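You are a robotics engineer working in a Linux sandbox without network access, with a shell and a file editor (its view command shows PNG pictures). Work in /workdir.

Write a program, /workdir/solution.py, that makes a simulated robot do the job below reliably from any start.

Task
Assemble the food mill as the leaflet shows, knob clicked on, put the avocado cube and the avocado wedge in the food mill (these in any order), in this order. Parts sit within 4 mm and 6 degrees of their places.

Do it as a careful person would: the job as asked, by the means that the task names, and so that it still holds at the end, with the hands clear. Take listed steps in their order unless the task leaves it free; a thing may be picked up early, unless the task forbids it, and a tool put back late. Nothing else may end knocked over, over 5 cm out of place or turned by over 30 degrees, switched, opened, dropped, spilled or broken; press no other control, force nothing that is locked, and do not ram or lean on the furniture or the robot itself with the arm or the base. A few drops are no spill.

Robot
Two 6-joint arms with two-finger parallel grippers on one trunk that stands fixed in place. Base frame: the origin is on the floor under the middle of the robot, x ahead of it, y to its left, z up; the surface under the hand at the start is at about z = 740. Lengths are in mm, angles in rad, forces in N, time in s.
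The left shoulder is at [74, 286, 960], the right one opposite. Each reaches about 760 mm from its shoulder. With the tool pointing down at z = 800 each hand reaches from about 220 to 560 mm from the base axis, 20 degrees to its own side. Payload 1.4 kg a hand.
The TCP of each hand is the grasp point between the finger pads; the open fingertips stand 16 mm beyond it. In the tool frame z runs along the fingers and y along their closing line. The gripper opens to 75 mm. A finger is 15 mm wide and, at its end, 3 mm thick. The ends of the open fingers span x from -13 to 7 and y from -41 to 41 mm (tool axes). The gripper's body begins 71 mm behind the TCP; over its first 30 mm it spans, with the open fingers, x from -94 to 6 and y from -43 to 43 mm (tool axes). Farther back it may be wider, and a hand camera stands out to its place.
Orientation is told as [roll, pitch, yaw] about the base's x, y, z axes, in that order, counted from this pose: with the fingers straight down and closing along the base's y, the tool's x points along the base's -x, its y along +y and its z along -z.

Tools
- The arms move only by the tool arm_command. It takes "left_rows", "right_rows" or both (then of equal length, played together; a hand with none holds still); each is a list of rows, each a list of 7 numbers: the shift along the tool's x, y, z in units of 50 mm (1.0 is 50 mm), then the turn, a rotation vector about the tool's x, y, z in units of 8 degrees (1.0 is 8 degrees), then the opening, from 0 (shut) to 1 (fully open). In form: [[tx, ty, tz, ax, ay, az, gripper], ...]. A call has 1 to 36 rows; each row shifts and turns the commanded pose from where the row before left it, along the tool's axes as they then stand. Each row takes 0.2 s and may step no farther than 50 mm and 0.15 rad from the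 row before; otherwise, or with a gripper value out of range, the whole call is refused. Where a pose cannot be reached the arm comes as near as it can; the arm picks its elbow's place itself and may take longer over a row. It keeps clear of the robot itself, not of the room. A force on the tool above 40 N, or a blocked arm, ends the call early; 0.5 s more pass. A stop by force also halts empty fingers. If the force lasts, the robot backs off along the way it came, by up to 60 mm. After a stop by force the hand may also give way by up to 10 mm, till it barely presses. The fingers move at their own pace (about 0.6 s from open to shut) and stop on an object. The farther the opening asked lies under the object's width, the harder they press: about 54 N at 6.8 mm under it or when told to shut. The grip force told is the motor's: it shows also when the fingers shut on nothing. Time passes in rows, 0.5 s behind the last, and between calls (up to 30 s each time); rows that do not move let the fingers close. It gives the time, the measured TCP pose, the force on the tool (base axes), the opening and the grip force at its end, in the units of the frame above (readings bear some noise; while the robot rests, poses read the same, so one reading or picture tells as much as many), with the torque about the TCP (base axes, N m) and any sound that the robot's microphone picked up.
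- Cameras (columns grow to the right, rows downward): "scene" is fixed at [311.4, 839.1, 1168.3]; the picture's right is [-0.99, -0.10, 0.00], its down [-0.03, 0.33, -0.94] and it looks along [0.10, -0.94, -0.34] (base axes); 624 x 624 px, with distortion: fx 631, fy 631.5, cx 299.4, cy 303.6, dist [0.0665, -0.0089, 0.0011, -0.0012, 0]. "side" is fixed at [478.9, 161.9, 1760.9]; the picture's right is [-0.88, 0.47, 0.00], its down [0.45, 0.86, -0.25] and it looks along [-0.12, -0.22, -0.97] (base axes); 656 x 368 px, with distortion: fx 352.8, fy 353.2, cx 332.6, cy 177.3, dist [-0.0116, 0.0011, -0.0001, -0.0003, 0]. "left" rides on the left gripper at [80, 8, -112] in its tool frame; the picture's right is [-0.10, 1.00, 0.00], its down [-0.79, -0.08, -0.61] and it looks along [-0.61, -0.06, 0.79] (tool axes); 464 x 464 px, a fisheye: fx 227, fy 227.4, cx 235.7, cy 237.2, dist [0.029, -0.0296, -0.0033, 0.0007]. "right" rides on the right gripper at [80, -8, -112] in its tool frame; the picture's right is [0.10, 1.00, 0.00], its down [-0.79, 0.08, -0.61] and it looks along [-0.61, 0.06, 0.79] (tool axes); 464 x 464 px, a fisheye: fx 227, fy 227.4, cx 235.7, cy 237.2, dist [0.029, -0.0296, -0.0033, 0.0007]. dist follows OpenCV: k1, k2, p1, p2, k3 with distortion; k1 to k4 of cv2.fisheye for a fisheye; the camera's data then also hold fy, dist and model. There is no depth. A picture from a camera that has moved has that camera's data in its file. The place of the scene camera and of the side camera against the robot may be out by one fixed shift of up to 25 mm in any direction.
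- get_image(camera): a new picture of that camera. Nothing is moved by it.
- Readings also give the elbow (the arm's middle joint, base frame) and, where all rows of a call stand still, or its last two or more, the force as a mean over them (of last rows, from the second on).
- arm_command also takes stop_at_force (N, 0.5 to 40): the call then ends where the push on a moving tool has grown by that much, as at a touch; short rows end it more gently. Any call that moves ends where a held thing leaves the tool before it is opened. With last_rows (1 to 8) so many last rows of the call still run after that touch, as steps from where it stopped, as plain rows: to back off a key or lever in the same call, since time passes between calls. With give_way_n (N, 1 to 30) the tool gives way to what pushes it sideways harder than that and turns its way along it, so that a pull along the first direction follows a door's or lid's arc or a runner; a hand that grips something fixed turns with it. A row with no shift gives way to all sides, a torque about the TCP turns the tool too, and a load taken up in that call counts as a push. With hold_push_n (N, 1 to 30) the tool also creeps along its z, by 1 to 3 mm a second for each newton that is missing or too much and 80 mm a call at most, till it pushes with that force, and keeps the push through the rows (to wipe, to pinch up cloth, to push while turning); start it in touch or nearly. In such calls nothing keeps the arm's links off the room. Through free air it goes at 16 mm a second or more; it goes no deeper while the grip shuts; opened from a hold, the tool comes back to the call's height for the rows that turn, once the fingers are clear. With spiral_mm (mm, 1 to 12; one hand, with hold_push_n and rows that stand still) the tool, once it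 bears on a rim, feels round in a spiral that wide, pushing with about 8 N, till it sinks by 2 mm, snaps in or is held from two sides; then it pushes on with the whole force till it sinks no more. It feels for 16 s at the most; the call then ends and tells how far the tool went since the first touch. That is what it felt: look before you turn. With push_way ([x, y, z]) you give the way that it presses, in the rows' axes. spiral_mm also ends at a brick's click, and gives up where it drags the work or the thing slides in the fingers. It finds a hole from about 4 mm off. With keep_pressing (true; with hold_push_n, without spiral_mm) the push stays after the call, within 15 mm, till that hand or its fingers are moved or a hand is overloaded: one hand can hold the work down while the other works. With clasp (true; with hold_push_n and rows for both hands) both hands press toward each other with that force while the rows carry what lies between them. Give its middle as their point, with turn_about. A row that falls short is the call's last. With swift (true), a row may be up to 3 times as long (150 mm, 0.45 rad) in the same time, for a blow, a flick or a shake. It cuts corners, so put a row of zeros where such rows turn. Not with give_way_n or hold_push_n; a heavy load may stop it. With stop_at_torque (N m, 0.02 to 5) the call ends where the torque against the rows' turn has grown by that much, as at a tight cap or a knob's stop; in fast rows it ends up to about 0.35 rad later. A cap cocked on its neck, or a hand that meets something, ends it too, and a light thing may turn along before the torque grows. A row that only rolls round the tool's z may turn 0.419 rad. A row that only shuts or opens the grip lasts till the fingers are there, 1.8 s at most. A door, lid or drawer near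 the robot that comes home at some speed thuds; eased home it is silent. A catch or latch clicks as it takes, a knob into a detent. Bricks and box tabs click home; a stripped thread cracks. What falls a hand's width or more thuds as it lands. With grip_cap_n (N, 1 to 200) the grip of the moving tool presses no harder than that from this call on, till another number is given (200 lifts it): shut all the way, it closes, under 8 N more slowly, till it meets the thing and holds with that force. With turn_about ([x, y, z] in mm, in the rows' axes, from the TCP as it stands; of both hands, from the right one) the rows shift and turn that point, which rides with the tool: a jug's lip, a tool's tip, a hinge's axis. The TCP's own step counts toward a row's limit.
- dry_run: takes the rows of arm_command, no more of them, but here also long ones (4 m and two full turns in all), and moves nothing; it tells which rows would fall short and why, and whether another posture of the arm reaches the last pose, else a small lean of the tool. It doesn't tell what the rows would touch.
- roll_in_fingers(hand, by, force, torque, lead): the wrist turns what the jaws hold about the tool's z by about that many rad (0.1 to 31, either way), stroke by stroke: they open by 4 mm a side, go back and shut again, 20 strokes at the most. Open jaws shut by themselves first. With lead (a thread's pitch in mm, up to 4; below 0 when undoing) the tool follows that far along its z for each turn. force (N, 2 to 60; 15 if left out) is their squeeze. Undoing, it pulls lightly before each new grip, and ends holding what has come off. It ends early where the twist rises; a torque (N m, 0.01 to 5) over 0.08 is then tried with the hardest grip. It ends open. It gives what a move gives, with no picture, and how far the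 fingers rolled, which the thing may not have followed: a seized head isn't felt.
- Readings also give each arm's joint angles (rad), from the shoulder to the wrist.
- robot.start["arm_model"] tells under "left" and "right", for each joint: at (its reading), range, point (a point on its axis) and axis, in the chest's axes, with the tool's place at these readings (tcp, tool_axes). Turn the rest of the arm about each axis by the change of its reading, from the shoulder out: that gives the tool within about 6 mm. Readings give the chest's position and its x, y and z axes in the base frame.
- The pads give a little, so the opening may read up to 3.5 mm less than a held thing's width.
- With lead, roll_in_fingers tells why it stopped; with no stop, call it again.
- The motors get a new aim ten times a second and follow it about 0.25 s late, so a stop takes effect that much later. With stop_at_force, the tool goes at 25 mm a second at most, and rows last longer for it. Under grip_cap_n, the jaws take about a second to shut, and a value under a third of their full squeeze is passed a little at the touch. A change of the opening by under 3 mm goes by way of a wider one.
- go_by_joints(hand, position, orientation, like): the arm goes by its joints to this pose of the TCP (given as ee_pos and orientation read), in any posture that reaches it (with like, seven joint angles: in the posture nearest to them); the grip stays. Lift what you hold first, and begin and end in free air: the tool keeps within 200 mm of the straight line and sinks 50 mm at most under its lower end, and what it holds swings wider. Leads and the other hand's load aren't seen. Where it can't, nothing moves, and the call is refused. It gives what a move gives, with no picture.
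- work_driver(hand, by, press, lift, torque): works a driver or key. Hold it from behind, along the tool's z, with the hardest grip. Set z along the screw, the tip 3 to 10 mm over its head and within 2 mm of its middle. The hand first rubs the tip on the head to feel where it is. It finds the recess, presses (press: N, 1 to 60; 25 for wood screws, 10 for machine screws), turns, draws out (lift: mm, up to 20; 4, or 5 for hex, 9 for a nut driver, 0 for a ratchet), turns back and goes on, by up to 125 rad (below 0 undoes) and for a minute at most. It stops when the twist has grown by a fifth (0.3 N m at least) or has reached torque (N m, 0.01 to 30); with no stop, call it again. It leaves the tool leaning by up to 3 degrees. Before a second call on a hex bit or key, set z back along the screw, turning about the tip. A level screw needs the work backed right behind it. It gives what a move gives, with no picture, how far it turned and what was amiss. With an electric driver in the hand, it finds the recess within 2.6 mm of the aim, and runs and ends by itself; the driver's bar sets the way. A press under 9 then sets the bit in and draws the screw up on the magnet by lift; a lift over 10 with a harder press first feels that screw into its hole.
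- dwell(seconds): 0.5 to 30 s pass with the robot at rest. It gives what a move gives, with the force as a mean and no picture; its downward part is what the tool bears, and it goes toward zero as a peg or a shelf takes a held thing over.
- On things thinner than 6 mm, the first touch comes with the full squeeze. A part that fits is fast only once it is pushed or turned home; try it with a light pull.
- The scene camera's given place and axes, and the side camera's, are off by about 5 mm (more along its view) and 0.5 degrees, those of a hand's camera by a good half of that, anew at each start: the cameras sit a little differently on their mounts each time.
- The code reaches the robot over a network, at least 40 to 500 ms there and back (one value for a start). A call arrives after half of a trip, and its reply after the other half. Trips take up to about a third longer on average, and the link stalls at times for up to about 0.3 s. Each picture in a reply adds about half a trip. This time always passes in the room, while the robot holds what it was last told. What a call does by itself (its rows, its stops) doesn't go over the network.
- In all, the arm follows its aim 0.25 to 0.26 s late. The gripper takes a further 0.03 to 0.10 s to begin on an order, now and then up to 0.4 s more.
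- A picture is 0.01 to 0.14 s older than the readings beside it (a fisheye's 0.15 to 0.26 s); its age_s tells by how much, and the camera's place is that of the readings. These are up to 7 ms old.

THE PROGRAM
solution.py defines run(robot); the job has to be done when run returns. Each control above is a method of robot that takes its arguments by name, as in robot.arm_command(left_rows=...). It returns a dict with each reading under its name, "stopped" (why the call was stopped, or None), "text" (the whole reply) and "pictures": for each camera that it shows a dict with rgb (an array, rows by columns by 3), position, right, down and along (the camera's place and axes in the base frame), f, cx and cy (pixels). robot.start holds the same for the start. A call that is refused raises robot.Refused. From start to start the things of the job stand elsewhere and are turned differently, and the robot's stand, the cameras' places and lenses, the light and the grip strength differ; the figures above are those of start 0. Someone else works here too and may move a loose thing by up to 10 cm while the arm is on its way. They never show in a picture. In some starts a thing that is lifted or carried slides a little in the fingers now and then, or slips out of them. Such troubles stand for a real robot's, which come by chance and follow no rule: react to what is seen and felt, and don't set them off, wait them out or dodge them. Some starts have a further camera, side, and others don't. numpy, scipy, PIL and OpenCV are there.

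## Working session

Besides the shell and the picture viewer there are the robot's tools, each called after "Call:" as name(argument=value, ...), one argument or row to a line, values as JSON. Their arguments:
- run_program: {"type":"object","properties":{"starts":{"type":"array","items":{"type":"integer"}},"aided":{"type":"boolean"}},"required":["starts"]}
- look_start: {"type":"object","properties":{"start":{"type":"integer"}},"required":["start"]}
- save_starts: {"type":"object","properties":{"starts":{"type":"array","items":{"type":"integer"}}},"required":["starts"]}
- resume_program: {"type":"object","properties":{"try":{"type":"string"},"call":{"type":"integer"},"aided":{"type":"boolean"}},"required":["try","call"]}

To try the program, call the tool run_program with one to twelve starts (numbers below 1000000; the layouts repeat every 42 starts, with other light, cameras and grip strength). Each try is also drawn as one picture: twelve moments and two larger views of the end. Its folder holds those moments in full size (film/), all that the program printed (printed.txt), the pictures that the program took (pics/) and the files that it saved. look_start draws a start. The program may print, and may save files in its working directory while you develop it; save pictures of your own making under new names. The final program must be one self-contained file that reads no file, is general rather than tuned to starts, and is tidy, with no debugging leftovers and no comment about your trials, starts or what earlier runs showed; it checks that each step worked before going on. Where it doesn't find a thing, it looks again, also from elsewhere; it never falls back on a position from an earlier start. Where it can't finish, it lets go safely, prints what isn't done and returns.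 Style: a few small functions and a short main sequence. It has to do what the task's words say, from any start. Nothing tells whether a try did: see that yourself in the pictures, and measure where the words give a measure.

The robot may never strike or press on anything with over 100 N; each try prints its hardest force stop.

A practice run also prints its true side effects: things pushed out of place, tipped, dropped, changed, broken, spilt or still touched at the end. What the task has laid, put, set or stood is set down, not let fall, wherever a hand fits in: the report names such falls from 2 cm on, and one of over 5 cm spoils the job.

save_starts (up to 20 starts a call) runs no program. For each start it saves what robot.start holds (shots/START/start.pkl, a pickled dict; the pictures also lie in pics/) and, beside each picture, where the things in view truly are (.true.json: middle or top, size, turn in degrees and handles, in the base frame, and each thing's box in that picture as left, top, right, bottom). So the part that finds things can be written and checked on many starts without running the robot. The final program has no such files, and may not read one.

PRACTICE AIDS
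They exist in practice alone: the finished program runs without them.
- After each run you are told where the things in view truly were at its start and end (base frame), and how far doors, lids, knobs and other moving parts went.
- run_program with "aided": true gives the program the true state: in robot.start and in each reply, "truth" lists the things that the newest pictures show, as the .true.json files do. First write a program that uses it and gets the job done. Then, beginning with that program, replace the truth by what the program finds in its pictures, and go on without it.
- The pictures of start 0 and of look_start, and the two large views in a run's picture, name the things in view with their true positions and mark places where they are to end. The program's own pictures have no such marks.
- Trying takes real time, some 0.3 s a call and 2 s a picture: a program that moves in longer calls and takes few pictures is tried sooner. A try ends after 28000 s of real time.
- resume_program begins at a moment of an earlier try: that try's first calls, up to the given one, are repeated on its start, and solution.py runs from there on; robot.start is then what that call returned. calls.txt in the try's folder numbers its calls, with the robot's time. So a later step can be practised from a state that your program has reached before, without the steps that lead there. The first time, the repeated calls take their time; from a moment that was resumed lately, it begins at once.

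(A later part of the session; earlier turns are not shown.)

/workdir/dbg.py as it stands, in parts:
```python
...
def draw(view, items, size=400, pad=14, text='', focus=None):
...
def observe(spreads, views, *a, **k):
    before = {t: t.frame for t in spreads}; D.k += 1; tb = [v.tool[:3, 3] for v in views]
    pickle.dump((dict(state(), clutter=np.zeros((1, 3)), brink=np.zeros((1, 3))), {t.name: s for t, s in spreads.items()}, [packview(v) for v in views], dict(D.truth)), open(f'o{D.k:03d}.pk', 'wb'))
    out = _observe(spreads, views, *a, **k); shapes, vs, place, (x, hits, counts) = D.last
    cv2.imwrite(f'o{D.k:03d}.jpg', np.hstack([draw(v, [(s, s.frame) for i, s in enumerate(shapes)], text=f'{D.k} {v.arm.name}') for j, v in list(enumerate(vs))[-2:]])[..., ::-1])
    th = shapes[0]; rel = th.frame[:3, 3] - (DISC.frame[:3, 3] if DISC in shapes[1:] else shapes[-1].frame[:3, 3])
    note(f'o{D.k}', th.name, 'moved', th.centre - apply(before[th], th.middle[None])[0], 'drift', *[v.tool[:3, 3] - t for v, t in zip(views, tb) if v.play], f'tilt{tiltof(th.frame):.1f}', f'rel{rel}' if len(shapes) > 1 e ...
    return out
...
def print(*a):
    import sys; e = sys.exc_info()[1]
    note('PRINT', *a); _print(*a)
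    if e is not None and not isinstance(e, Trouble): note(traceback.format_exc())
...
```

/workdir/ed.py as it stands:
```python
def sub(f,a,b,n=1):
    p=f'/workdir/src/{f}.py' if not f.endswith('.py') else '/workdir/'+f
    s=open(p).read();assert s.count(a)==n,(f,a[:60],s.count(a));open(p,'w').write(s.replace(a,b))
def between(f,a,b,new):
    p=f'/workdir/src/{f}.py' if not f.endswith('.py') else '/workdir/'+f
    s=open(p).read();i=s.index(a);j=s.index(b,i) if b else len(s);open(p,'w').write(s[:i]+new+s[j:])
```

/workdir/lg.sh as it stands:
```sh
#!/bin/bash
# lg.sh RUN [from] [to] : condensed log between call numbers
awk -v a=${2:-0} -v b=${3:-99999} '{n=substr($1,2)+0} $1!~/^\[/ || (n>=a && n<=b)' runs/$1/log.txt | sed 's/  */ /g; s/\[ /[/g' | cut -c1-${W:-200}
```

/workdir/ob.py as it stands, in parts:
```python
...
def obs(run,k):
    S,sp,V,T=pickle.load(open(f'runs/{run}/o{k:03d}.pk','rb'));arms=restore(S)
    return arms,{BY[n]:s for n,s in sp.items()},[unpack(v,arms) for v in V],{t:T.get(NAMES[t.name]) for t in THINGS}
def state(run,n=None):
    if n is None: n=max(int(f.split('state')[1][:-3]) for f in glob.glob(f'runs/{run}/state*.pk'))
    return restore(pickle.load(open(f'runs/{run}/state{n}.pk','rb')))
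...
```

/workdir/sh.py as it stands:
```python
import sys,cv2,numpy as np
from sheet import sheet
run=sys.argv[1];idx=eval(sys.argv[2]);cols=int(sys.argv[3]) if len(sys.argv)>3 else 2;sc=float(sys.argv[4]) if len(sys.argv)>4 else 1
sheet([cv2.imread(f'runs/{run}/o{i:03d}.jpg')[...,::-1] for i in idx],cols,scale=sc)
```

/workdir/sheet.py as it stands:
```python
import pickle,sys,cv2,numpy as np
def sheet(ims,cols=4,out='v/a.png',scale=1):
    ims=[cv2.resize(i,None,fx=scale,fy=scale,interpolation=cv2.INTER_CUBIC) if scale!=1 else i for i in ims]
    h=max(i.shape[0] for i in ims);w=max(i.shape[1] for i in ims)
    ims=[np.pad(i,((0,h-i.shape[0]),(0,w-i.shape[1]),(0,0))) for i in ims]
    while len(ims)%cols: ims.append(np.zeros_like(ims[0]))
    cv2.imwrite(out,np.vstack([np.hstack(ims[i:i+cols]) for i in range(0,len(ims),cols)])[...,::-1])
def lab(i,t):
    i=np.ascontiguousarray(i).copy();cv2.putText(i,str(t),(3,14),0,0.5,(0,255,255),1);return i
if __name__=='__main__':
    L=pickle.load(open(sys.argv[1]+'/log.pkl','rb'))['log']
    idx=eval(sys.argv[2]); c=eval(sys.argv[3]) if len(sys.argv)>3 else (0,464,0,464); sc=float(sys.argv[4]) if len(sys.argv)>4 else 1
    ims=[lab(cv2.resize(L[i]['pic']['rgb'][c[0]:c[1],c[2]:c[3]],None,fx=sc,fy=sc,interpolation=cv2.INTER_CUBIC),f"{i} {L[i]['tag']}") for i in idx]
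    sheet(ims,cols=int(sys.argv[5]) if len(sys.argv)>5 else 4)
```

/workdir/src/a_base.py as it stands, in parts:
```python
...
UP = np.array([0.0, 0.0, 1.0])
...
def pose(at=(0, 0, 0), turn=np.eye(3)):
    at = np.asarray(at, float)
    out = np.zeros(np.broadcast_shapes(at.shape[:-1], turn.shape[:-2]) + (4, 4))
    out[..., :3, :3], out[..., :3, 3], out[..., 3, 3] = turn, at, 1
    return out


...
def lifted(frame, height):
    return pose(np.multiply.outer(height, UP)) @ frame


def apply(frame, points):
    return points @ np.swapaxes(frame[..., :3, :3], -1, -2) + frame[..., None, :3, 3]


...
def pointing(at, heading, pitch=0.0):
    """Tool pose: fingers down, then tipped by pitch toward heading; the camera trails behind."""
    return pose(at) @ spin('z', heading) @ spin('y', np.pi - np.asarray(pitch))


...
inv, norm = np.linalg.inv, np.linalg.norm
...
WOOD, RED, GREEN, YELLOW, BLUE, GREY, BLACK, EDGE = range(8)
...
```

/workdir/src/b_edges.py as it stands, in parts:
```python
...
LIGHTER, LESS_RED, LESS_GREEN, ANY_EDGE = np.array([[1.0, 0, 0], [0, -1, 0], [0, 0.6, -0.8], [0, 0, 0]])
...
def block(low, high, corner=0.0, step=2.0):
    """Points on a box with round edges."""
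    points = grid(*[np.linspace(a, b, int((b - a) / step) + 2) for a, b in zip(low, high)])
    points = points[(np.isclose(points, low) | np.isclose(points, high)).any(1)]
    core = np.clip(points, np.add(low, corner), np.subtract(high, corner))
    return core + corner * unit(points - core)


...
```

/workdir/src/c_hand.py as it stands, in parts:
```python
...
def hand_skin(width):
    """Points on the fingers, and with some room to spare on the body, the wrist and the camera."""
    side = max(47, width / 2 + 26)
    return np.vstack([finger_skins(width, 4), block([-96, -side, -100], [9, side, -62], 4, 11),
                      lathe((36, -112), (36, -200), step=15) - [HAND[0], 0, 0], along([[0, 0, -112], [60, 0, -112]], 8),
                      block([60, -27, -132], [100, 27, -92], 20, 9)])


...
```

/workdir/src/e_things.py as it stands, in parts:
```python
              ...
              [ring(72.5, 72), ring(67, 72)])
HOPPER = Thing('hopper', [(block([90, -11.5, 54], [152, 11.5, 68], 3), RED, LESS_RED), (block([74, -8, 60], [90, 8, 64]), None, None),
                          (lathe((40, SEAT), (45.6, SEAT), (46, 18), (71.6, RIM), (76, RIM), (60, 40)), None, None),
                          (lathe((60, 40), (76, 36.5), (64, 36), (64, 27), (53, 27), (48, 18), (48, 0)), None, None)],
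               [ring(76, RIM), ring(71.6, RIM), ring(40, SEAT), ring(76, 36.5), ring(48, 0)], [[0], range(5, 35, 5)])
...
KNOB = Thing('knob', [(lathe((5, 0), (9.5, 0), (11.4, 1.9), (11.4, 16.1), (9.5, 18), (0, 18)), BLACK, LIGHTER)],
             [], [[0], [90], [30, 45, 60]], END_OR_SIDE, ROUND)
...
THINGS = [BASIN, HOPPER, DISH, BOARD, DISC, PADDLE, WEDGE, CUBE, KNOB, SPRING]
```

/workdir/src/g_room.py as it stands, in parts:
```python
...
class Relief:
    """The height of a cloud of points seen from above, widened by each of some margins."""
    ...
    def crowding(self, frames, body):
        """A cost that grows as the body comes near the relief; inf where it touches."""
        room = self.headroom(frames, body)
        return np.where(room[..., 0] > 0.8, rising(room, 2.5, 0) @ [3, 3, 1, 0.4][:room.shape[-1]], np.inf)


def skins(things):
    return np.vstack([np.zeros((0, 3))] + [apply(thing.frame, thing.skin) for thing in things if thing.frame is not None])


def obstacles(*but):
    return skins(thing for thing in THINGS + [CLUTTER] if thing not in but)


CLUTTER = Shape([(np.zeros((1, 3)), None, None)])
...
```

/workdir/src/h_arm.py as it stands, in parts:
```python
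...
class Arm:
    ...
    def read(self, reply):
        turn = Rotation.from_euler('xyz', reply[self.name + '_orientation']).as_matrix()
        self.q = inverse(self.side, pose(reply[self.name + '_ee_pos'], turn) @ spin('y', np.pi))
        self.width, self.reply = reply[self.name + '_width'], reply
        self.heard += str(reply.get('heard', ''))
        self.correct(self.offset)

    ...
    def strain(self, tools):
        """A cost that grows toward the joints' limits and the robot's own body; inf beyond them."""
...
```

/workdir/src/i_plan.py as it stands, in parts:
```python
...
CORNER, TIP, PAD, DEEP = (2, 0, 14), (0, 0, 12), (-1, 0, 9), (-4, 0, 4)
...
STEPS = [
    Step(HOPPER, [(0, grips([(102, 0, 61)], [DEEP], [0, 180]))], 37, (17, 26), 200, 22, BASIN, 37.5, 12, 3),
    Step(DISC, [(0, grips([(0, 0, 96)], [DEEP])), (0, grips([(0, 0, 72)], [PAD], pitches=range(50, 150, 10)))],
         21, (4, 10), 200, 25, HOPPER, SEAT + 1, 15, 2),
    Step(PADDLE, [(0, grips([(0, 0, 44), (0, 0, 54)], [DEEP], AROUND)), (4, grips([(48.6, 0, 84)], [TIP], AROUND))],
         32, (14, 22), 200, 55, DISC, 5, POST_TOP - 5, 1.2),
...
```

View /workdir/v/a.png

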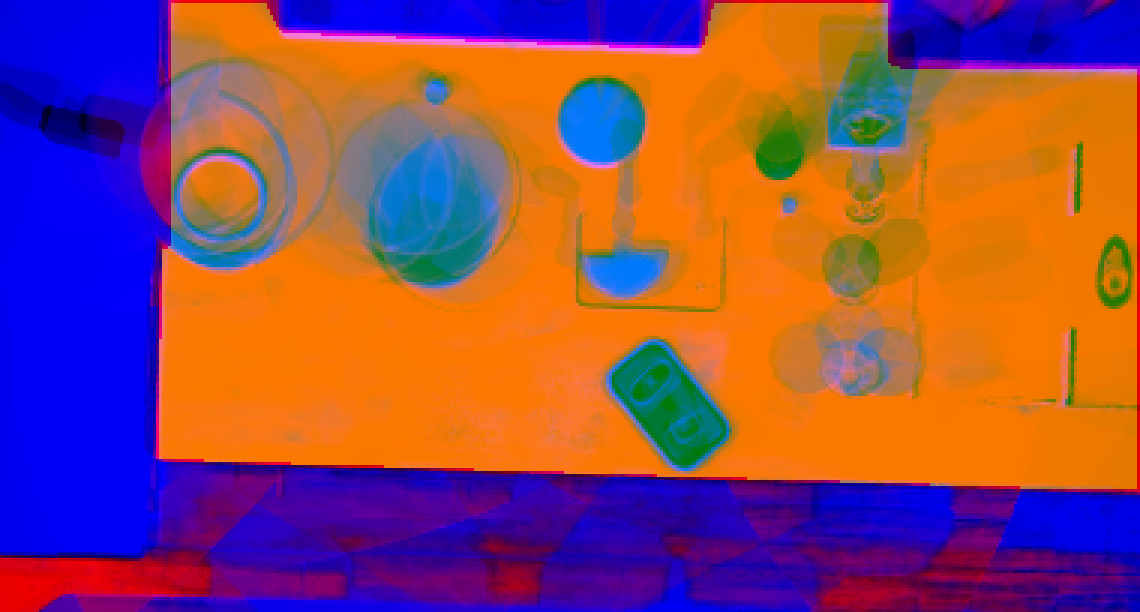

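```bash
cd /workdir && cat > t38.py <<'E'
from ob import *
def plot(extra=()):
    R=Relief(np.vstack([obstacles(),[[150,-620,740],[760,520,740]]]),[0.1]);im=cv2.applyColorMap(np.clip((R.layers[...,0]-740)*2,0,255).astype(np.uint8),cv2.COLORMAP_TURBO)
    for P in extra:
        for p in ((P[:,:2]-R.low)/R.CELL).astype(int): im[p[0],p[1]]=255
    cv2.imwrite('v/a.png',cv2.resize(im[::-1,::-1],None,fx=1.5,fy=1.5,interpolation=cv2.INTER_NEAREST))
if __name__=='__main__':
  for n in (176,372):
    arms=state('030_start7',n);step=STEPS[4];hand=hand_skin(step.opening)
    for side,heads in ((0,range(-100,30,15)),(1,range(0,110,15))):
        print(n,arms[side].name)
        for p in (10,20,30,40,50,60,70):
            row=[]
            for h in heads:
                t=pointing(KNOB.frame[:3,3]+12*UP,np.radians(h),np.radians(p))@pose(-np.array(PAD))
                s=max(arms[side].strain(t[None])[0],arms[side].strain(lifted(t,60)[None])[0])
                b=''.join(getattr(x,'name','X')[0] for x in THINGS+[CLUTTER] if x is not KNOB and np.isinf(Relief(skins([x])).crowding(t[None],hand)[0]))
                row.append(f'{s:4.1f}{b:4s}')
            print(p,*row)
  plot()
E
export OMP_NUM_THREADS=1 OPENBLAS_NUM_THREADS=1; python3 t38.py
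```

```text
176 left
10  inf      inf      inf      inf      inf      inf      inf      inf      inf    
20  inf      inf      inf      inf      inf      inf      inf      inf      inf    
30  inf      inf      inf      infb     infb     infb     inf      inf      infb   
40  inf      inf      inf      infb     2.0b     1.1b     1.3b     infb     infb   
50  infbhdbdpaasX  infbhdbdpaasX  infbhdbdpaasX  0.7bhdbdpaasX  0.3bhdbdpaasX  0.2bhdbdpaasX  0.2bhdbdpaasX  0.3bhdbdpaasX  1.2bhdbdpaasX
60  infbhdbdpaasX  infbhdbdpaasX  1.8bhdbdpaasX  0.4bhdbdpaasX  0.2bhdbdpaasX  0.2bhdbdpaasX  0.2bhdbdpaasX  0.2bhdbdpaasX  0.5bhdbdpaasX
70  infbhdbdpaasX  infbhdbdpaasX  1.4bhdbdpaasX  0.5bhdbdpaasX  0.2bhdbdpaasX  0.2bhdbdpaasX  0.2bhdbdpaasX  0.3bhdbdpaasX  0.7bhdbdpaasX
176 right
10  inf      inf      inf      inf      inf      inf      inf      inf    
20  inf      inf      inf      inf      inf      inf      inf      inf    
30  inf      infb     infb     infb     inf      inf      inf      inf    
40  infb     infb     infb     infb     infb     inf      inf      inf    
50  infbhdbdpaasX  infbhdbdpaasX  infbhdbdpaasX  infbhdbdpaasX  infbhdbdpaasX  infbhdbdpaasX  infbhdbdpaasX  infbhdbdpaasX
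60  infbhdbdpaasX  infbhdbdpaasX  1.6bhdbdpaasX  2.1bhdbdpaasX  infbhdbdpaasX  infbhdbdpaasX  infbhdbdpaasX  infbhdbdpaasX
70  infbhdbdpaasX  0.8bhdbdpaasX  0.5bhdbdpaasX  0.7bhdbdpaasX  2.0bhdbdpaasX  infbhdbdpaasX  infbhdbdpaasX  infbhdbdpaasX
372 left
10  inf      infh     infh     infh     infh     infh     infp     infp     infh   
20  inf      infh     infh     infh     infh     infh     infdps   infdps   infh   
30  inf      infh     infh     infh     infbhp   infbh    infhdps  infhdps  infbhp 
40  infh     infh     infh     infbh    2.0bhp   1.1bhdp  1.3hdps  infhdps  infbhdp
50  infbhdbdpaasX  infbhdbdpaasX  infbhdbdpaasX  0.7bhdbdpaasX  0.3bhdbdpaasX  0.2bhdbdpaasX  0.2bhdbdpaasX  0.3bhdbdpaasX  1.2bhdbdpaasX
60  infbhdbdpaasX  infbhdbdpaasX  1.8bhdbdpaasX  0.4bhdbdpaasX  0.2bhdbdpaasX  0.2bhdbdpaasX  0.2bhdbdpaasX  0.2bhdbdpaasX  0.5bhdbdpaasX
70  infbhdbdpaasX  infbhdbdpaasX  1.4bhdbdpaasX  0.5bhdbdpaasX  0.2bhdbdpaasX  0.2bhdbdpaasX  0.2bhdbdpaasX  0.3bhdbdpaasX  0.7bhdbdpaasX
372 right
10  infp     infp     infh     infh     inf      infh     infh     infh   
20  infdps   infh     infh     infh     infh     inf      inf      inf    
30  infhdps  infbhp   infbhp   infh     infh     inf      inf      inf    
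40  infhdps  infbhdp  infbhp   infbh    infbh    inf      inf      inf    
50  infbhdbdpaasX  infbhdbdpaasX  infbhdbdpaasX  infbhdbdpaasX  infbhdbdpaasX  infbhdbdpaasX  infbhdbdpaasX  infbhdbdpaasX
60  infbhdbdpaasX  infbhdbdpaasX  1.6bhdbdpaasX  2.1bhdbdpaasX  infbhdbdpaasX  infbhdbdpaasX  infbhdbdpaasX  infbhdbdpaasX
70  infbhdbdpaasX  0.8bhdbdpaasX  0.5bhdbdpaasX  0.7bhdbdpaasX  2.0bhdbdpaasX  infbhdbdpaasX  infbhdbdpaasX  infbhdbdpaasX
```

View /workdir/v/a.png

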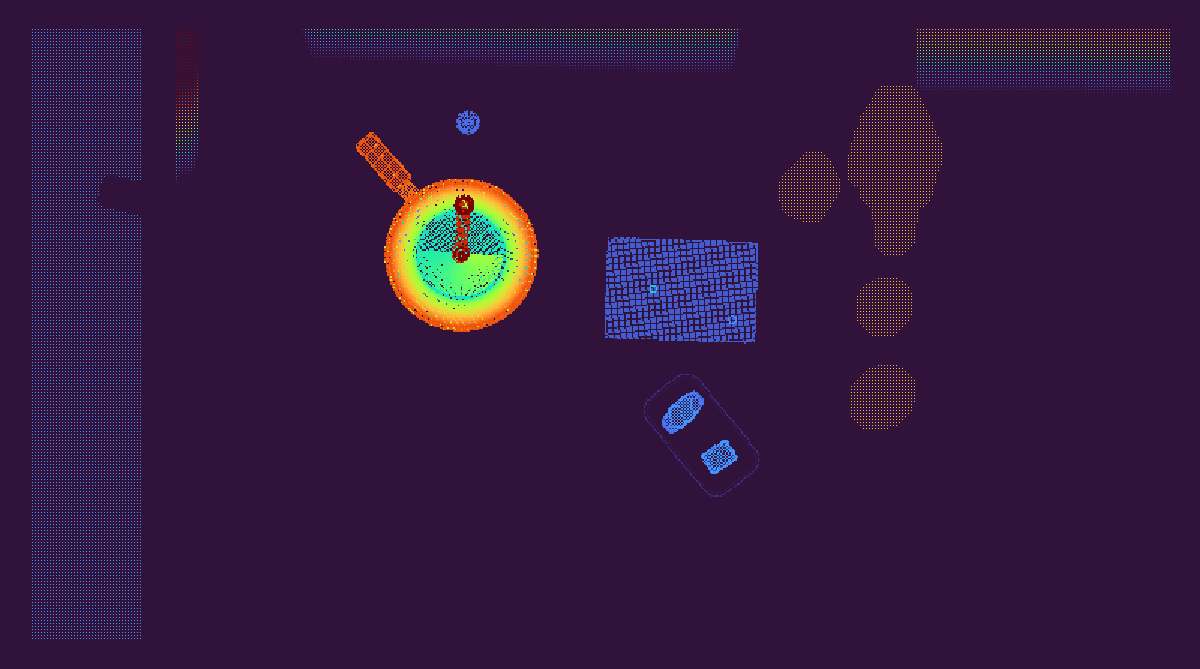

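```bash
cd /workdir && cat t21.py; ./lg.sh 030_start28 56 120 | grep -v 'shift\|find [^h]' | cut -c1-200; ./lg.sh 030_start38 88 101 | cut -c1-200; ls runs/030_start28/o00*.jpg | head -3
```

```text
# offline planner test
from ob import *
from multiprocessing import Pool
def load(n):
    arms,V,T=survey_(n);fr,CLUTTER.skin=pickle.load(open(f'sv/{n:04d}.loc','rb'))
    for t,f in zip(THINGS,fr): t.frame=f
    for a in arms: a.refused=[];a.usual_offset=a.offset;a.sight=[v for v in V if v.arm is a][0]
    return arms,V,T
def desc(tool): return f"h{np.degrees(azimuth(-tool[:3, 0])):.0f}p{np.degrees(np.arctan2(-tool[2, 0], -tool[2, 2])):.0f}"
DOUBT=[s.doubt.copy() for s in STEPS]
def job(n):
    cv2.setNumThreads(1);arms,V,T=load(n);out=f'{n:4d}';t0=time.time()
    for st,d in zip(STEPS,DOUBT):
        out+=' | '+st.thing.name.split()[-1][:3];st.doubt[:]=d
        for k in range(3):
            try:
                arm,grip=choose_grip(arms,st);c=plan.cost
                arm.load,arm.hold,arm.width=st.thing,inv(grip if st.base else squared(grip)),23
                G=choose_goal(arms,arm,st);goal,final=G[0],len(G)==1;arm.load=None;d0=desc(st.thing.frame@grip)
            except Trouble as e:
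                out+=' FAIL';arms[0].load=arms[1].load=None;st.thing.frame=seat(st,0) if st.base else DISC.frame;break
            out+=f" {arm.name[0].upper()}{d0}:{desc(goal@inv(arm.hold))} {c:.1f}"+('' if final else '>');st.thing.frame=G[-1]
            if final:
                if not st.base: out+=f" z{(st.thing.centre-DISC.frame[:3,3])[2]:.0f}"
                if not len(list(viewpoints(arm.other,goal[:3,3]+st.entry*UP,lifted(goal @ inv(arm.hold), np.linspace(0, st.entry + 40, 4))))): out+=' NOVIEW'
                break
    return out+f' {time.time()-t0:.0f}s'
if __name__=='__main__':
    with Pool(2) as p:
        for l in p.imap(job,[int(a) for a in sys.argv[1:]] or SV): print(l,flush=True)
[57 144s] GOAL rest [481.6 139.3 740. ] h-100 p20 q[0.5 0.9 1.2 0.9 1.2 -1.2] 6.2
[59 151s] approach True left [464.8 43.5 802.7] off [-1.7 2.6 -2.8] trunk 233
[65 159s] fingers 33.8 0.1N
[69 171s] fingers 74.7 0.0N
[69 171s] GRIP hopper right h80 p40 q[0.6 0.8 1.5 0.3 1.1 -0.7] 0.9
[71 177s] approach True right [463. 33.3 801.5] off [0.9 -1.1 3.9] trunk 231
[72 177s] best_move hopper [2.1 0. 0.5] 0deg
[72 177s] o4 hopper moved [0.7 6.9 -2.9] drift tilt0.0 z737.6 hop0.27(592) T[482. 103. 774.] y-100 t0
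[72 177s] PRINT Trouble: the hopper is not where it was.
[75 183s] fingers 74.7 0.0N
[79 193s] fingers 74.9 0.1N
[98 234s] fingers 74.7 0.0N
[116 274s] fingers 74.9 0.1N
[116 274s] find hopper 0.66 [476.1 103.2 775.2] t0 T[482. 103. 774.] y-100 t0
[116 274s] knob tilt 0 0.00 -0.27
[116 274s] ==== DO hopper
[116 274s] GRIP hopper right h80 p40 q[0.6 0.8 1.5 0.3 1.1 -0.7] 1.9
[118 309s] approach True right [463.6 34.6 802.6] off [2.1 -0.1 3. ] trunk 231
[119 309s] best_move hopper [0.5 -1.1 -1.7] 0deg
[119 309s] o5 hopper moved [0.8 6.1 -1.5] drift tilt0.0 z737.9 hop0.30(601) T[482. 103. 774.] y-100 t0
[119 309s] PRINT Trouble: the hopper is not where it was.
[88 200s] fingers 75.1 0.1N
[88 200s] ==== DO disc
[88 200s] GRIP disc right h3 p40 q[0.1 0.9 1.3 0.3 1.6 0. ] 0.3
[90 205s] approach True right [639.4 -261.5 837.6] off [-3. -0.6 1.6] trunk 323
[91 205s] best_move disc [-1.1 -0. -1. ] 0deg
[91 205s] o9 disc moved [0.2 -0.3 2.8] drift tilt0.0 z742.9 dis0.81(287) T[634. -275. 793.] y-78 t0
[92 208s] MOVED sieve disc [-15. 65. 0.]
[92 208s] shift [3.7 -0.6 4.2] z888.5 lag[0.2 -1.1 5.7] F[-0.5 0.2 1.5] w20.7
[93 210s] shift [0.4 -0.6 -1.5] z862.9 lag[0.6 -1.6 4.2] F[-1.2 -0.2 0.2] w20.7
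[94 210s] o10 disc moved [-0. -0.3 0. ] drift [0. -0.3 -0. ] tilt0.0 z742.9 dis0.82(288)/0.11(352) T[619. -210. 793.] y-78 t0
[95 212s] shift [-0. -0. -1.] z846.4 lag[-0.1 -1.5 3.1] F[0.6 -0.4 1. ] w20.7
[96 213s] shift [1.2 0.2 -0.6] z838.8 lag[1. -1.3 2.4] F[2.9 -0.2 0.5] w20.7
[97 213s] o11 disc moved [-0.1 0. 0.2] drift [0. 0. 0.1] [-0. 0.1 0.1] tilt0.0 z743.1 dis0.82(288)/0.11(352)/0.11(386) T[619. -210. 793.] y-78 t0
[98 216s] fingers 0.4 40.4N
[99 218s] fingers 20.9 0.1N
[100 220s] shift [-3.2 -0.3 -10.3] z839.8 lag[-2.3 -1.9 -8.4] F[-0.9 0.1 -1.6] w20.9
[101 222s] shift [1.2 0.1 2.9] z881.0 lag[-0.9 -1.9 -5.5] F[-1.3 0. -1.2] w20.9
[101 222s] PRINT Trouble: the fingers missed the disc.
runs/030_start28/o001.jpg
runs/030_start28/o002.jpg
runs/030_start28/o003.jpg
```

```bash
cd /workdir && python3 sh.py 030_start28 [4,5,6,7] 4 0.8; ./lg.sh 030_start28 160 215 | grep -E ' o[0-9]|best_move' | cut -c1-200;  ./lg.sh 030_start2 139 207 | cut -c1-200
```

```text
[166 442s] best_move hopper [1.3 -0.6 -0.6] 0deg
[166 442s] o6 hopper moved [-0. 5.5 -1.5] drift tilt0.0 z738.3 hop0.25(606) T[482. 103. 774.] y-100 t0
[213 575s] best_move hopper [1.4 -0.3 -0.3] 0deg
[213 575s] o7 hopper moved [-1.1 6.9 -0.9] drift tilt0.1 z739.7 hop0.35(635) T[482. 103. 774.] y-100 t0
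[139 281s] fingers 74.8 0.1N
[139 281s] ==== DO paddle
[139 281s] GRIP paddle right h-5 p33 q[0.3 0.5 2.1 0. 1.8 0.3] 0.7
[141 290s] approach True right [458.8 -187.6 796.2] off [-3.7 0.3 -0.2] trunk 147
[142 290s] best_move paddle [0. 0. 0.] 0deg
[142 290s] o19 paddle moved [-0.3 0.8 0.6] drift tilt0.8 z751.5 pad0.60(292) T[461. -186. 800.] y5 t2
[143 293s] shift [4.5 0.4 2.2] z873.8 lag[0.1 0.7 1.7] F[1.2 0.3 1.6] w32.2
[144 295s] shift [0.3 0.2 0.2] z851.8 lag[0.3 1. 2. ] F[0.4 0.1 1.4] w32.2
[145 295s] o20 paddle moved [0.2 -0.4 -0.1] drift [0.1 -0.3 0. ] tilt0.8 z751.4 pad0.60(293)/0.53(355) T[461. -186. 800.] y5 t2
[146 298s] shift [1.8 0.3 0.3] z804.7 lag[1.3 1.1 2.2] F[0.2 0.4 1.7] w32.2
[147 299s] shift [-1.5 -0.7 -0.1] z796.4 lag[-0.3 0.5 2.3] F[-1.2 -0.1 0.9] w32.2
[148 299s] o21 paddle moved [0.3 -0.9 -0. ] drift [0.2 -0.9 0.1] [0.1 -0.9 0.1] tilt0.8 z751.4 pad0.60(292)/0.54(354)/0.44(383) T[461. -186. 800.] y5 t2
[149 302s] fingers 16.9 51.0N
[150 303s] shift [-2.5 -0.4 -7.3] z799.0 lag[-2.8 -0. -5. ] F[0.2 0.1 -2.5] w16.9
[151 305s] shift [-1.2 -0.2 -1.2] z807.9 lag[-3.9 -0.2 -6.2] F[0.3 -0. -2.7] w16.9
[152 306s] shift [-1.8 -0.8 0.3] z818.1 lag[-5.7 -0.9 -5.9] F[0. 0.6 -2.9] w16.9
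[152 306s] GOAL mill [501.4 17.8 786.5] h40 p35 q[0.6 0.8 1.4 0.3 1.5 -0.1] 0.6
[154 311s] approach True right [495.7 13. 831.4] off [-3.2 -1.9 -2.1] trunk 211
[156 316s] WATCHER [498.8 203.8 905. ] q[0. 0.6 1.5 0.8 1.2 0.5] room 64
[158 316s] best_move basin [1.5 0. 0. ] 0deg
[158 316s] best_move paddle [1.6 1.3 -0.4] 0deg
[158 316s] o22 paddle moved [-0.2 -0.2 1.1] drift [-0.3 -0.2 1.2] [-0.8 -1.3 0.5] tilt1.9 rel[-4.2 -4.7 145.1] pad0.55(262)/0.53(111) dis0.46(203)/0.56(160) T[495. 23. 974.] y49 t3
[159 322s] shift [0.1 0.3 -4.6] z953.0 lag[-4.3 -2.5 -6.7] F[3.4 2.1 0.3] w16.9
[160 323s] shift [-1.2 -0.1 -0.9] z945.7 lag[-5.6 -2.6 -7.7] F[1.9 1.5 -0.6] w16.9
[162 323s] o23 paddle moved [-1.2 0.4 -0.5] drift [-1.1 0.4 -0.6] [-0. -0.1 0.1] tilt0.5 rel[-4. -0.4 118.1] pad0.59(262)/0.49(195) dis0.47(197)/0.55(159) T[494. 26. 947.] y51 t1
[163 325s] shift [1.1 2.1 5. ] z945.5 lag[-5.5 -1. -3.3] F[-1.2 -0.6 -0.7] w16.9
[164 327s] shift [1.3 1.1 2.1] z938.6 lag[-4.3 0.1 -1.2] F[1.1 0.8 0.6] w16.9
[166 327s] o24 paddle moved [-0.7 0.8 0.3] drift [-0.6 0.8 0.3] [0. 0. -0.1] tilt0.4 rel[-0.3 1.5 111.9] pad0.58(263)/0.55(198) dis0.47(202)/0.56(155) T[498. 28. 941.] y51 t1
[167 330s] shift [0.2 0.2 -3.1] z969.4 lag[-4.5 0.2 -4.9] F[-2.9 -1.7 -2.4] w16.9
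[168 332s] shift [-0.3 -1.4 -1.1] z956.3 lag[-5. -1.4 -5.9] F[2.7 2.1 0.6] w16.9
[169 333s] shift [1.2 0.7 1.6] z948.1 lag[-3.8 -0.8 -4.4] F[2.9 2.1 0.1] w16.9
[171 333s] o25 paddle moved [0.7 -0.8 -0.3] drift [0.7 -0.8 -0.3] [-0. -0.1 -0. ] tilt0.3 rel[1.1 -0.7 121.1] pad0.58(265)/0.51(195) dis0.48(204)/0.55(160) T[499. 26. 950.] y50 t1
[172 336s] shift [1.9 -1.5 -0.1] z940.4 lag[-2.9 -2.9 -4.7] F[-0.7 -0.2 -1. ] w16.9
[173 337s] shift [0.9 0.3 1.5] z937.9 lag[-2. -2.6 -3.3] F[2.9 1.7 0.4] w16.9
[175 337s] o26 paddle moved [0.6 -0.8 0.1] drift [0.6 -0.8 0.1] [0.1 -0. -0. ] tilt0.2 rel[0.3 -1.1 111.4] pad0.58(264)/0.57(195) dis0.48(197)/0.57(158) T[498. 25. 941.] y50 t1
[176 340s] shift [0.3 1.7 5.2] z931.9 lag[-2.7 -1.5 1.7] F[1.3 0.3 1.2] w16.9
[178 340s] o27 paddle moved [0.2 -0.4 -0.2] drift [0.2 -0.4 -0.2] [0. 0. 0.1] tilt0.4 rel[-0.4 0.8 105.4] pad0.54(264)/0.55(196) dis0.50(195)/0.56(150) T[497. 27. 935.] y51 t1
[178 340s] LOWER 100.4
[179 343s] shift [-0.5 -0.2 -7.5] z965.0 lag[-3.6 -1.8 -5.6] F[-3. -1.8 -2.5] w16.9
[181 343s] best_move basin [0. 1.5 0. ] 0deg
[181 343s] best_move paddle [0. 0. 0.] 0deg
[181 343s] o28 paddle moved [-0. 0.8 0. ] drift [-0.1 0.8 0.1] [-0.3 -0.2 0.4] tilt0.3 rel[-2.5 0.5 138.3] pad0.56(264)/0.49(144) dis0.43(209)/0.59(161) T[496. 27. 967.] y51 t1
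[182 349s] shift [0.4 3.2 4.4] z962.0 lag[-3.8 0.7 -1.5] F[2.3 1.3 1.9] w16.9
[183 351s] shift [-0.7 0.6 -3. ] z943.5 lag[-4.8 1.2 -4.4] F[3.3 2.2 0.3] w16.9
[185 351s] o29 paddle moved [-0.6 0.4 -0.2] drift [-0.6 0.4 -0.3] [0. 0. 0.1] tilt0.4 rel[-2.6 -0.2 116.5] pad0.57(264)/0.51(198) dis0.45(195)/0.59(161) T[496. 27. 946.] y51 t1
[186 353s] shift [1.3 -0.5 0. ] z940.6 lag[-4.4 -0.1 -4.7] F[1.1 1.6 -0.4] w16.9
[187 354s] shift [1.2 -0.1 1.1] z937.6 lag[-3.3 -0.3 -3.6] F[2.8 1.9 0.5] w16.9
[189 354s] o30 paddle moved [-0.2 0.2 0.3] drift [-0.1 0.2 0.3] [-0.1 -0. -0. ] tilt0.1 rel[0.3 -1. 111.1] pad0.60(264)/0.55(194) dis0.48(198)/0.60(159) T[499. 26. 940.] y50 t1
[190 357s] shift [0.5 1.4 1.2] z927.9 lag[-3.5 0.1 -2.7] F[0.7 0.6 -0.5] w16.9
[191 359s] shift [0.4 0.1 2.6] z919.6 lag[-3.2 0.2 -0.1] F[2. 1.4 0.4] w16.9
[192 360s] shift [0.3 0.1 -1.4] z905.8 lag[-3. 0.1 -1.5] F[-4.8 -2.7 -1.2] w16.9
[193 362s] shift [0.3 0.3 1.2] z898.8 lag[-2.8 0.4 -0.2] F[0.5 0.4 0.6] w16.9
[194 363s] shift [0.3 1.2 0.3] z888.2 lag[-2.6 1.5 0.2] F[0.1 0. 0.2] w16.9
[195 365s] shift [0.4 0.4 -0.3] z877.8 lag[-2.4 1.8 -0.1] F[1.3 1.2 0.7] w16.9
[196 366s] shift [0.4 0.1 1.4] z869.8 lag[-2.1 1.9 1.3] F[1.4 1.4 1.1] w16.9
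[197 368s] shift [-0. 0.3 1.2] z859.8 lag[-2.2 2.2 2.5] F[-0.5 -0.2 0.6] w16.9
[198 369s] shift [0.1 0.8 -0.1] z848.8 lag[-2.2 3. 2.5] F[-0.1 0.6 0.9] w16.9
[199 370s] shift [1.2 -0.1 -1.2] z838.0 lag[-1.1 2.7 1.4] F[2. 1.7 0.8] w16.9
[200 372s] shift [0.3 0.3 1.6] z831.1 lag[-1. 3. 3.1] F[0.3 0.5 0.5] w16.9
[202 372s] o31 paddle moved [-0.2 -0.5 -0.6] drift [0.4 -0. -0.4] [0.2 0.1 -0.1] tilt0.5 rel[-1. -0.5 3.7] pad0.15(40)/0.63(129) dis0.53(41)/0.57(25) T[497. 25. 834.] y51 t0
[202 372s] LOWER -1.3
[203 375s] fingers 28.8 0.0N
[204 376s] shift [-3.1 -2.1 -9.2] z833.5 lag[-3.2 -0.1 -6. ] F[-0.7 -0.5 -1.8] w28.8
[205 379s] shift [0.9 0.8 1.6] z902.3 lag[-1.6 1.1 -4.8] F[0.7 0.3 -1.4] w28.8
[207 379s] o32 paddle moved [-0.1 0.8 -0.3] drift [-0.5 -0.6 -0.6] [-0. 0. -0.2] tilt0.2 rel[-1.5 0. 3.5] pad0.34(273)/0.57(177) dis0.22(128)/0.29(58) T[497. 26. 834.] y51 t1
[207 379s] SITS True [-1.3 0.1 -1.5]
```

View /workdir/v/a.png

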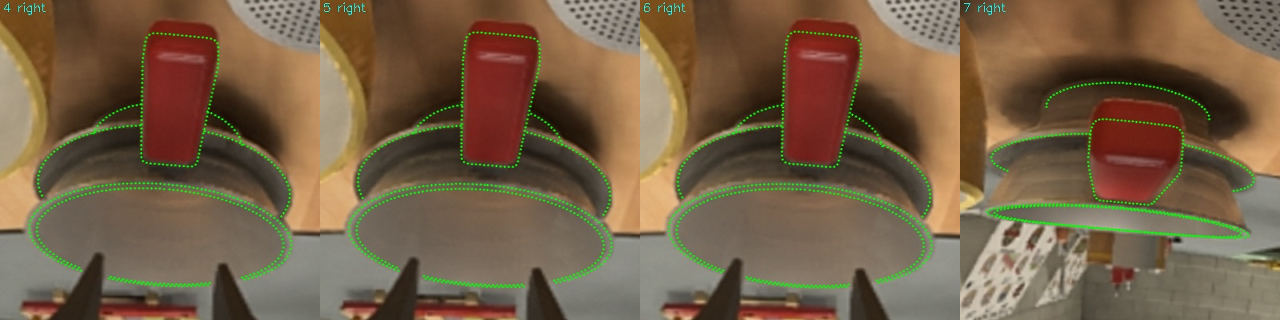

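```bash
cd /workdir && cat > t39.py <<'E'
from ob import *
ims=[]
for run,k in (('030_start28',5),('030_start28',7),('030_start28',9)):
    arms,sp,V,T=obs(run,k);v=V[-1]
    print(HOPPER.frame[:3,3],v.eye,apply(inv(HOPPER.frame),v.eye[None]))
    ims.append(draw(v,[(HOPPER,HOPPER.frame)],size=560,g=0.8))
sheet(ims,3)
E
python3 t39.py
```

```text
[483.35 139.42 739.45] [ 444.56 -105.51  905.57] [[247.84   5.58 166.24]]
[484.23 140.22 740.48] [ 445.91 -105.48  828.58] [[248.76   5.53  87.69]]
[482.8  148.33 738.81] [447.6  -94.56 757.15] [[245.35   5.43  18.48]]
```

View /workdir/v/a.png

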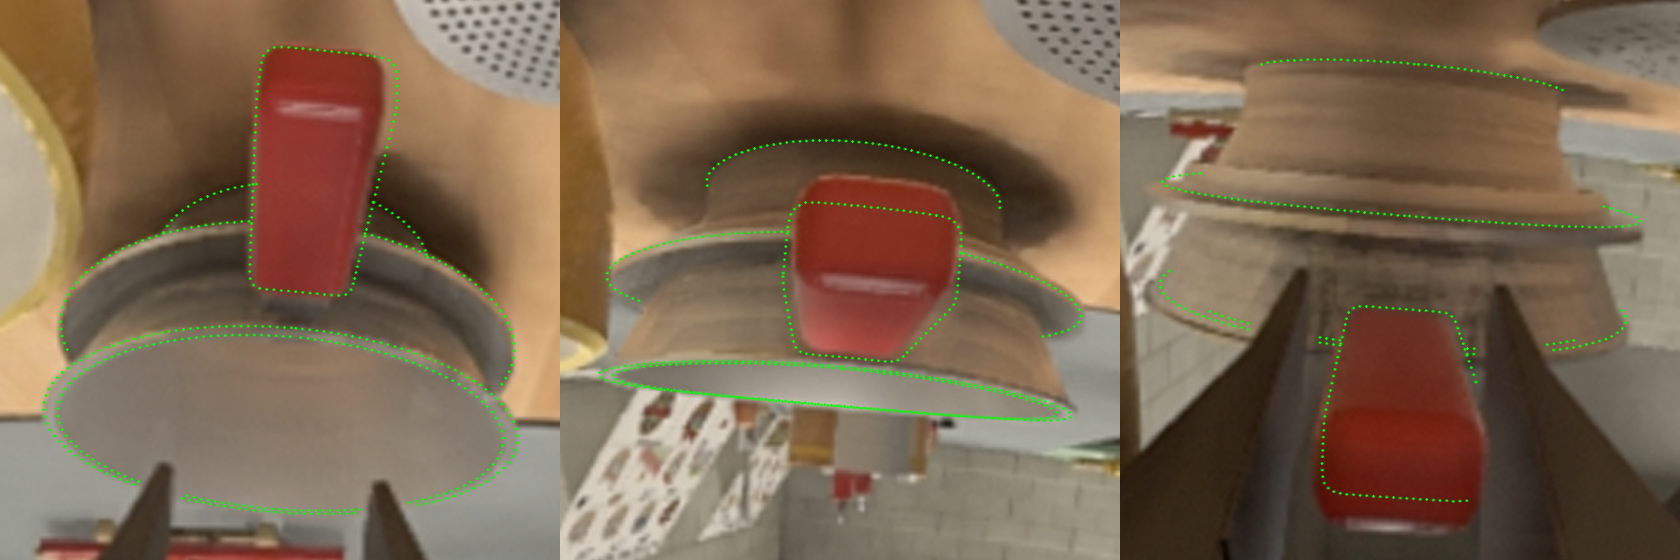

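```bash
cd /workdir && cat > t40.py <<'E'
from ob import *
import re
from multiprocessing import Pool
L=[]
for f in sorted(glob.glob('runs/029*')+glob.glob('runs/030*')):
    ks=[int(m) for m in re.findall(r' o(\d+) hopper moved',open(f+'/log.txt').read())]
    L+=[(f[5:],3),(f[5:],5)]
L+=[('030_start28',k) for k in (4,7,9)]
def make(x0,x1,w,z0,z1,c):
    p=list(HOPPER.pieces);p[0]=(block([x0,-w,z0],[x1,w,z1],c,1.5),RED,LESS_RED);return p
def job(P):
    cv2.setNumThreads(1);old=HOPPER.pieces;HOPPER.pieces=make(*P);HOPPER.skin=np.vstack([p[0] for p in HOPPER.pieces]);out=[]
    for run,k in L:
        arms,sp,V,T=obs(run,k)
        if list(sp)[0] is not HOPPER: continue
        out.append(observe(sp,V)[HOPPER])
    return np.array(out)
if __name__=='__main__':
    P=np.array([90,152,11.5,51,68,4.5])
    with Pool(2) as pool:
        print(job([90,152,11.5,54,68,3]).round(2),flush=True)
        for rnd in range(2):
          for i,d in ((3,1.5),(5,1.5),(4,1),(2,.5),(1,1.5),(0,1.5)):
            C=[P+np.eye(6)[i]*d*s/(1+rnd) for s in (-1,0,1,2 if i==5 else -2)];R=pool.map(job,C);m=[r.mean() for r in R];P=C[np.argmax(m)];print(i,np.round(m,3).tolist(),P,flush=True)
        print(job(P).round(2))
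E
export OMP_NUM_THREADS=1 OPENBLAS_NUM_THREADS=1; timeout 570 python3 t40.py
```

```text
[0.36 0.35 0.49 0.5  0.69 0.66 0.52 0.57 0.44 0.56 0.74 0.58 0.49 0.49 0.51 0.4  0.71 0.28 0.44 0.13 0.37 0.53 0.48 0.37 0.23 0.36 0.42]
3 [0.474, 0.492, 0.486, 0.467] [ 90.  152.   11.5  51.   68.    4.5]
5 [0.476, 0.492, 0.499, 0.491] [ 90.  152.   11.5  51.   68.    6. ]
4 [0.495, 0.499, 0.496, 0.493] [ 90.  152.   11.5  51.   68.    6. ]
2 [0.515, 0.499, 0.489, 0.513] [ 90. 152.  11.  51.  68.   6.]
1 [0.495, 0.515, 0.51, 0.489] [ 90. 152.  11.  51.  68.   6.]
0 [0.517, 0.515, 0.515, 0.526] [ 87. 152.  11.  51.  68.   6.]
3 [0.529, 0.526, 0.517, 0.523] [ 87.   152.    11.    50.25  68.     6.  ]
5 [0.527, 0.529, 0.521, 0.513] [ 87.   152.    11.    50.25  68.     6.  ]
4 [0.526, 0.529, 0.521, 0.517] [ 87.   152.    11.    50.25  68.     6.  ]
2 [0.526, 0.529, 0.516, 0.519] [ 87.   152.    11.    50.25  68.     6.  ]
1 [0.525, 0.529, 0.524, 0.516] [ 87.   152.    11.    50.25  68.     6.  ]
0 [0.525, 0.529, 0.527, 0.522] [ 87.   152.    11.    50.25  68.     6.  ]
[0.5  0.38 0.56 0.48 0.7  0.67 0.6  0.56 0.62 0.55 0.74 0.58 0.58 0.5  0.6  0.39 0.72 0.45 0.49 0.12 0.61 0.52 0.48 0.44 0.46 0.47 0.49]
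```

```bash
cd /workdir && python3 - <<'E'
from ed import *
sub('e_things','block([90, -11.5, 54], [152, 11.5, 68], 3), RED, LESS_RED), (block([74, -8, 60], [90, 8, 64])','block([87.5, -11, 50.2], [152, 11, 68], 6, 1.5), RED, LESS_RED), (block([74, -8, 57], [88, 8, 64])')
sub('i_plan','(102, 0, 61)','(102, 0, 60)')
E
./lg.sh 030_start38 44 84 | grep -v find | cut -c1-220; python3 sh.py 030_start38 [4,5,6,7] 2 0.9
```

```text
[44 96s] fingers 74.9 0.0N
[44 96s] knob tilt 0 0.00 -0.14
[44 96s] ==== DO hopper
[44 96s] GRIP hopper left h45 p35 q[0.7 0.6 1.8 0.7 2.2 1.4] 0.8
[46 131s] approach True left [405.4 107.8 802. ] off [2.7 1.1 3.8] trunk 128
[47 131s] best_move hopper [0.8 -1.2 -0.3] 0deg
[47 131s] o1 hopper moved [-1.5 0.3 1.3] drift tilt0.0 z741.1 hop0.45(672) T[453. 147. 774.] y-136 t0
[48 134s] shift [-2.6 0.3 -2.1] z842.9 lag[0.5 1.3 1.6] F[0.3 0.1 1.1] w36.9
[49 135s] shift [1.2 -1.2 1.4] z826.4 lag[1.7 -0.1 3. ] F[-0.4 0.5 0.8] w36.9
[50 135s] o2 hopper moved [-1.1 -1.2 0.6] drift [-0.3 -0.6 -0.1] tilt0.1 z741.7 hop0.49(683)/0.41(516) T[453. 147. 774.] y-136 t0
[51 138s] shift [-1.9 1.2 -1.9] z809.6 lag[0.2 1.1 0.9] F[-1. 1.2 1.4] w36.9
[52 139s] shift [-0.8 0.8 -0.4] z803.2 lag[-0.6 1.9 0.6] F[-1.5 1.5 0.7] w36.9
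[53 139s] o3 hopper moved [-0. -0.3 -0.1] drift [-0.2 -0.4 -0. ] [0.2 -0.1 -0.2] tilt0.2 z741.6 hop0.50(684)/0.43(518)/0.35(372) T[453. 147. 774.] y-136 t0
[54 142s] fingers 21.4 52.1N
[55 143s] shift [-3. -0.6 -7.6] z805.1 lag[-3.6 1.4 -7.6] F[-0.5 1. -2.9] w21.4
[56 145s] shift [-2.5 0.6 -3.4] z811.7 lag[-6.1 2.1 -11.1] F[-0.1 0.1 -4.3] w21.4
[57 146s] shift [0.2 -0.4 0.9] z822.7 lag[-5.9 1.7 -10.2] F[-0.1 0.5 -3.1] w21.4
[57 146s] GOAL mill [527.3 -77.3 777.1] h-40 p35 q[0.7 0.6 1.7 0.2 1.6 -0. ] 0.2
[59 152s] approach True left [445.1 -8.4 838.3] off [-5.8 7.1 -7.2] trunk 162
[61 158s] WATCHER [540.4 -155.6 920.3] q[0. 0.4 2. -0.4 0.9 0.1] room 51
[63 158s] best_move basin [0. 0. 0.] 0deg
[63 158s] best_move hopper [-0.8 0.8 -5.8] 4deg
[63 158s] o4 hopper moved [-0.5 3.6 1.8] drift [-0.4 3.4 1.3] [-2.4 -3.8 3. ] tilt6.3 rel[-13.1 17.3 68.8] hop0.41(387)/0.34(780) bas0.38(205)/0.44(265) T[483. -52. 845.] y138 t7
[64 164s] shift [1.2 -1.3 -4.8] z917.1 lag[-6. 5.9 -10.9] F[-5. 5.3 -3.8] w21.4
[65 165s] shift [-2.1 1.3 -4.2] z906.6 lag[-7.9 7.3 -15.2] F[3.7 -3.3 -1. ] w21.4
[67 165s] o5 hopper moved [-1.2 1. -0.6] drift [-0. 0.1 0. ] [-0. -0. -0.] tilt15.5 rel[-14.2 11.1 77.1] hop0.19(371)/0.11(857) bas0.46(234)/0.44(256) T[487. -62. 853.] y139 t20
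[68 168s] shift [0.8 -0.4 5.4] z911.6 lag[-7.1 6.7 -9.8] F[-1.2 1.2 -2. ] w21.4
[69 169s] shift [0.5 -0.2 -0.9] z901.3 lag[-6.7 6.5 -10.6] F[-3.4 3.2 -2.2] w21.4
[71 169s] o6 hopper moved [-0.8 0.5 -0.3] drift [-0.2 0.1 -0. ] [0.1 -0.1 -0. ] tilt15.4 rel[-10.1 8.8 71.7] hop0.18(375)/0.11(864) bas0.40(239)/0.43(251) T[491. -65. 849.] y140 t20
[72 172s] shift [3.5 -3. 3.1] z895.2 lag[-3.1 3.3 -7.6] F[2.8 -2.4 0.9] w21.4
[73 173s] shift [2.8 -1.8 6.9] z893.0 lag[-0.4 1.6 -0.5] F[3. -2.4 1.8] w21.4
[74 175s] shift [-1.2 0.7 6.5] z882.8 lag[-1.5 2.4 6. ] F[1.4 -1.2 3. ] w21.4
[75 177s] MOVED yellow pudding basin [3. -3. 5.]
[75 177s] shift [1.6 -1.9 -0.4] z861.0 lag[-0.2 0.7 5.3] F[0.9 -0.9 2.4] w21.4
[76 178s] MOVED yellow pudding basin [-3. 3. -5.]
[76 178s] shift [-4.1 3.8 -2.7] z843.5 lag[-4.1 4.9 2.2] F[-0.8 0.8 2.8] w21.4
[77 179s] shift [-4. 4.3 -0.1] z837.8 lag[-7.9 9.2 1.3] F[-2.3 1.6 6. ] w21.4
[79 179s] o7 hopper moved [2. 0.7 3.1] drift [1.5 1. 1.6] [0. 0.1 0.1] tilt0.5 rel[-0.4 4.7 35.4] hop0.18(337)/0.23(676) bas0.20(120)/0.27(243) T[493. -66. 811.] y140 t2
[79 179s] LOWER -2.1
[80 182s] fingers 33.7 0.1N
[81 184s] shift [0.4 -0.1 -9.3] z846.5 lag[-0.2 2. -3.2] F[-1.2 1.1 -1. ] w33.7
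[82 186s] shift [1.2 -0.8 -3.4] z877.3 lag[1. 1. -6.7] F[-0.8 0.2 -1.9] w33.7
[84 186s] o8 hopper moved [2.4 -1.3 0.4] drift [-1.5 2.8 -2.9] [-0.1 0.1 0. ] tilt0.4 rel[2.5 3.7 36.1] hop0.39(586)/0.34(701) bas0.18(155)/0.27(243) T[493. -66. 810.] y140 t0
[84 186s] SITS True [0. 0. -1.4]
```

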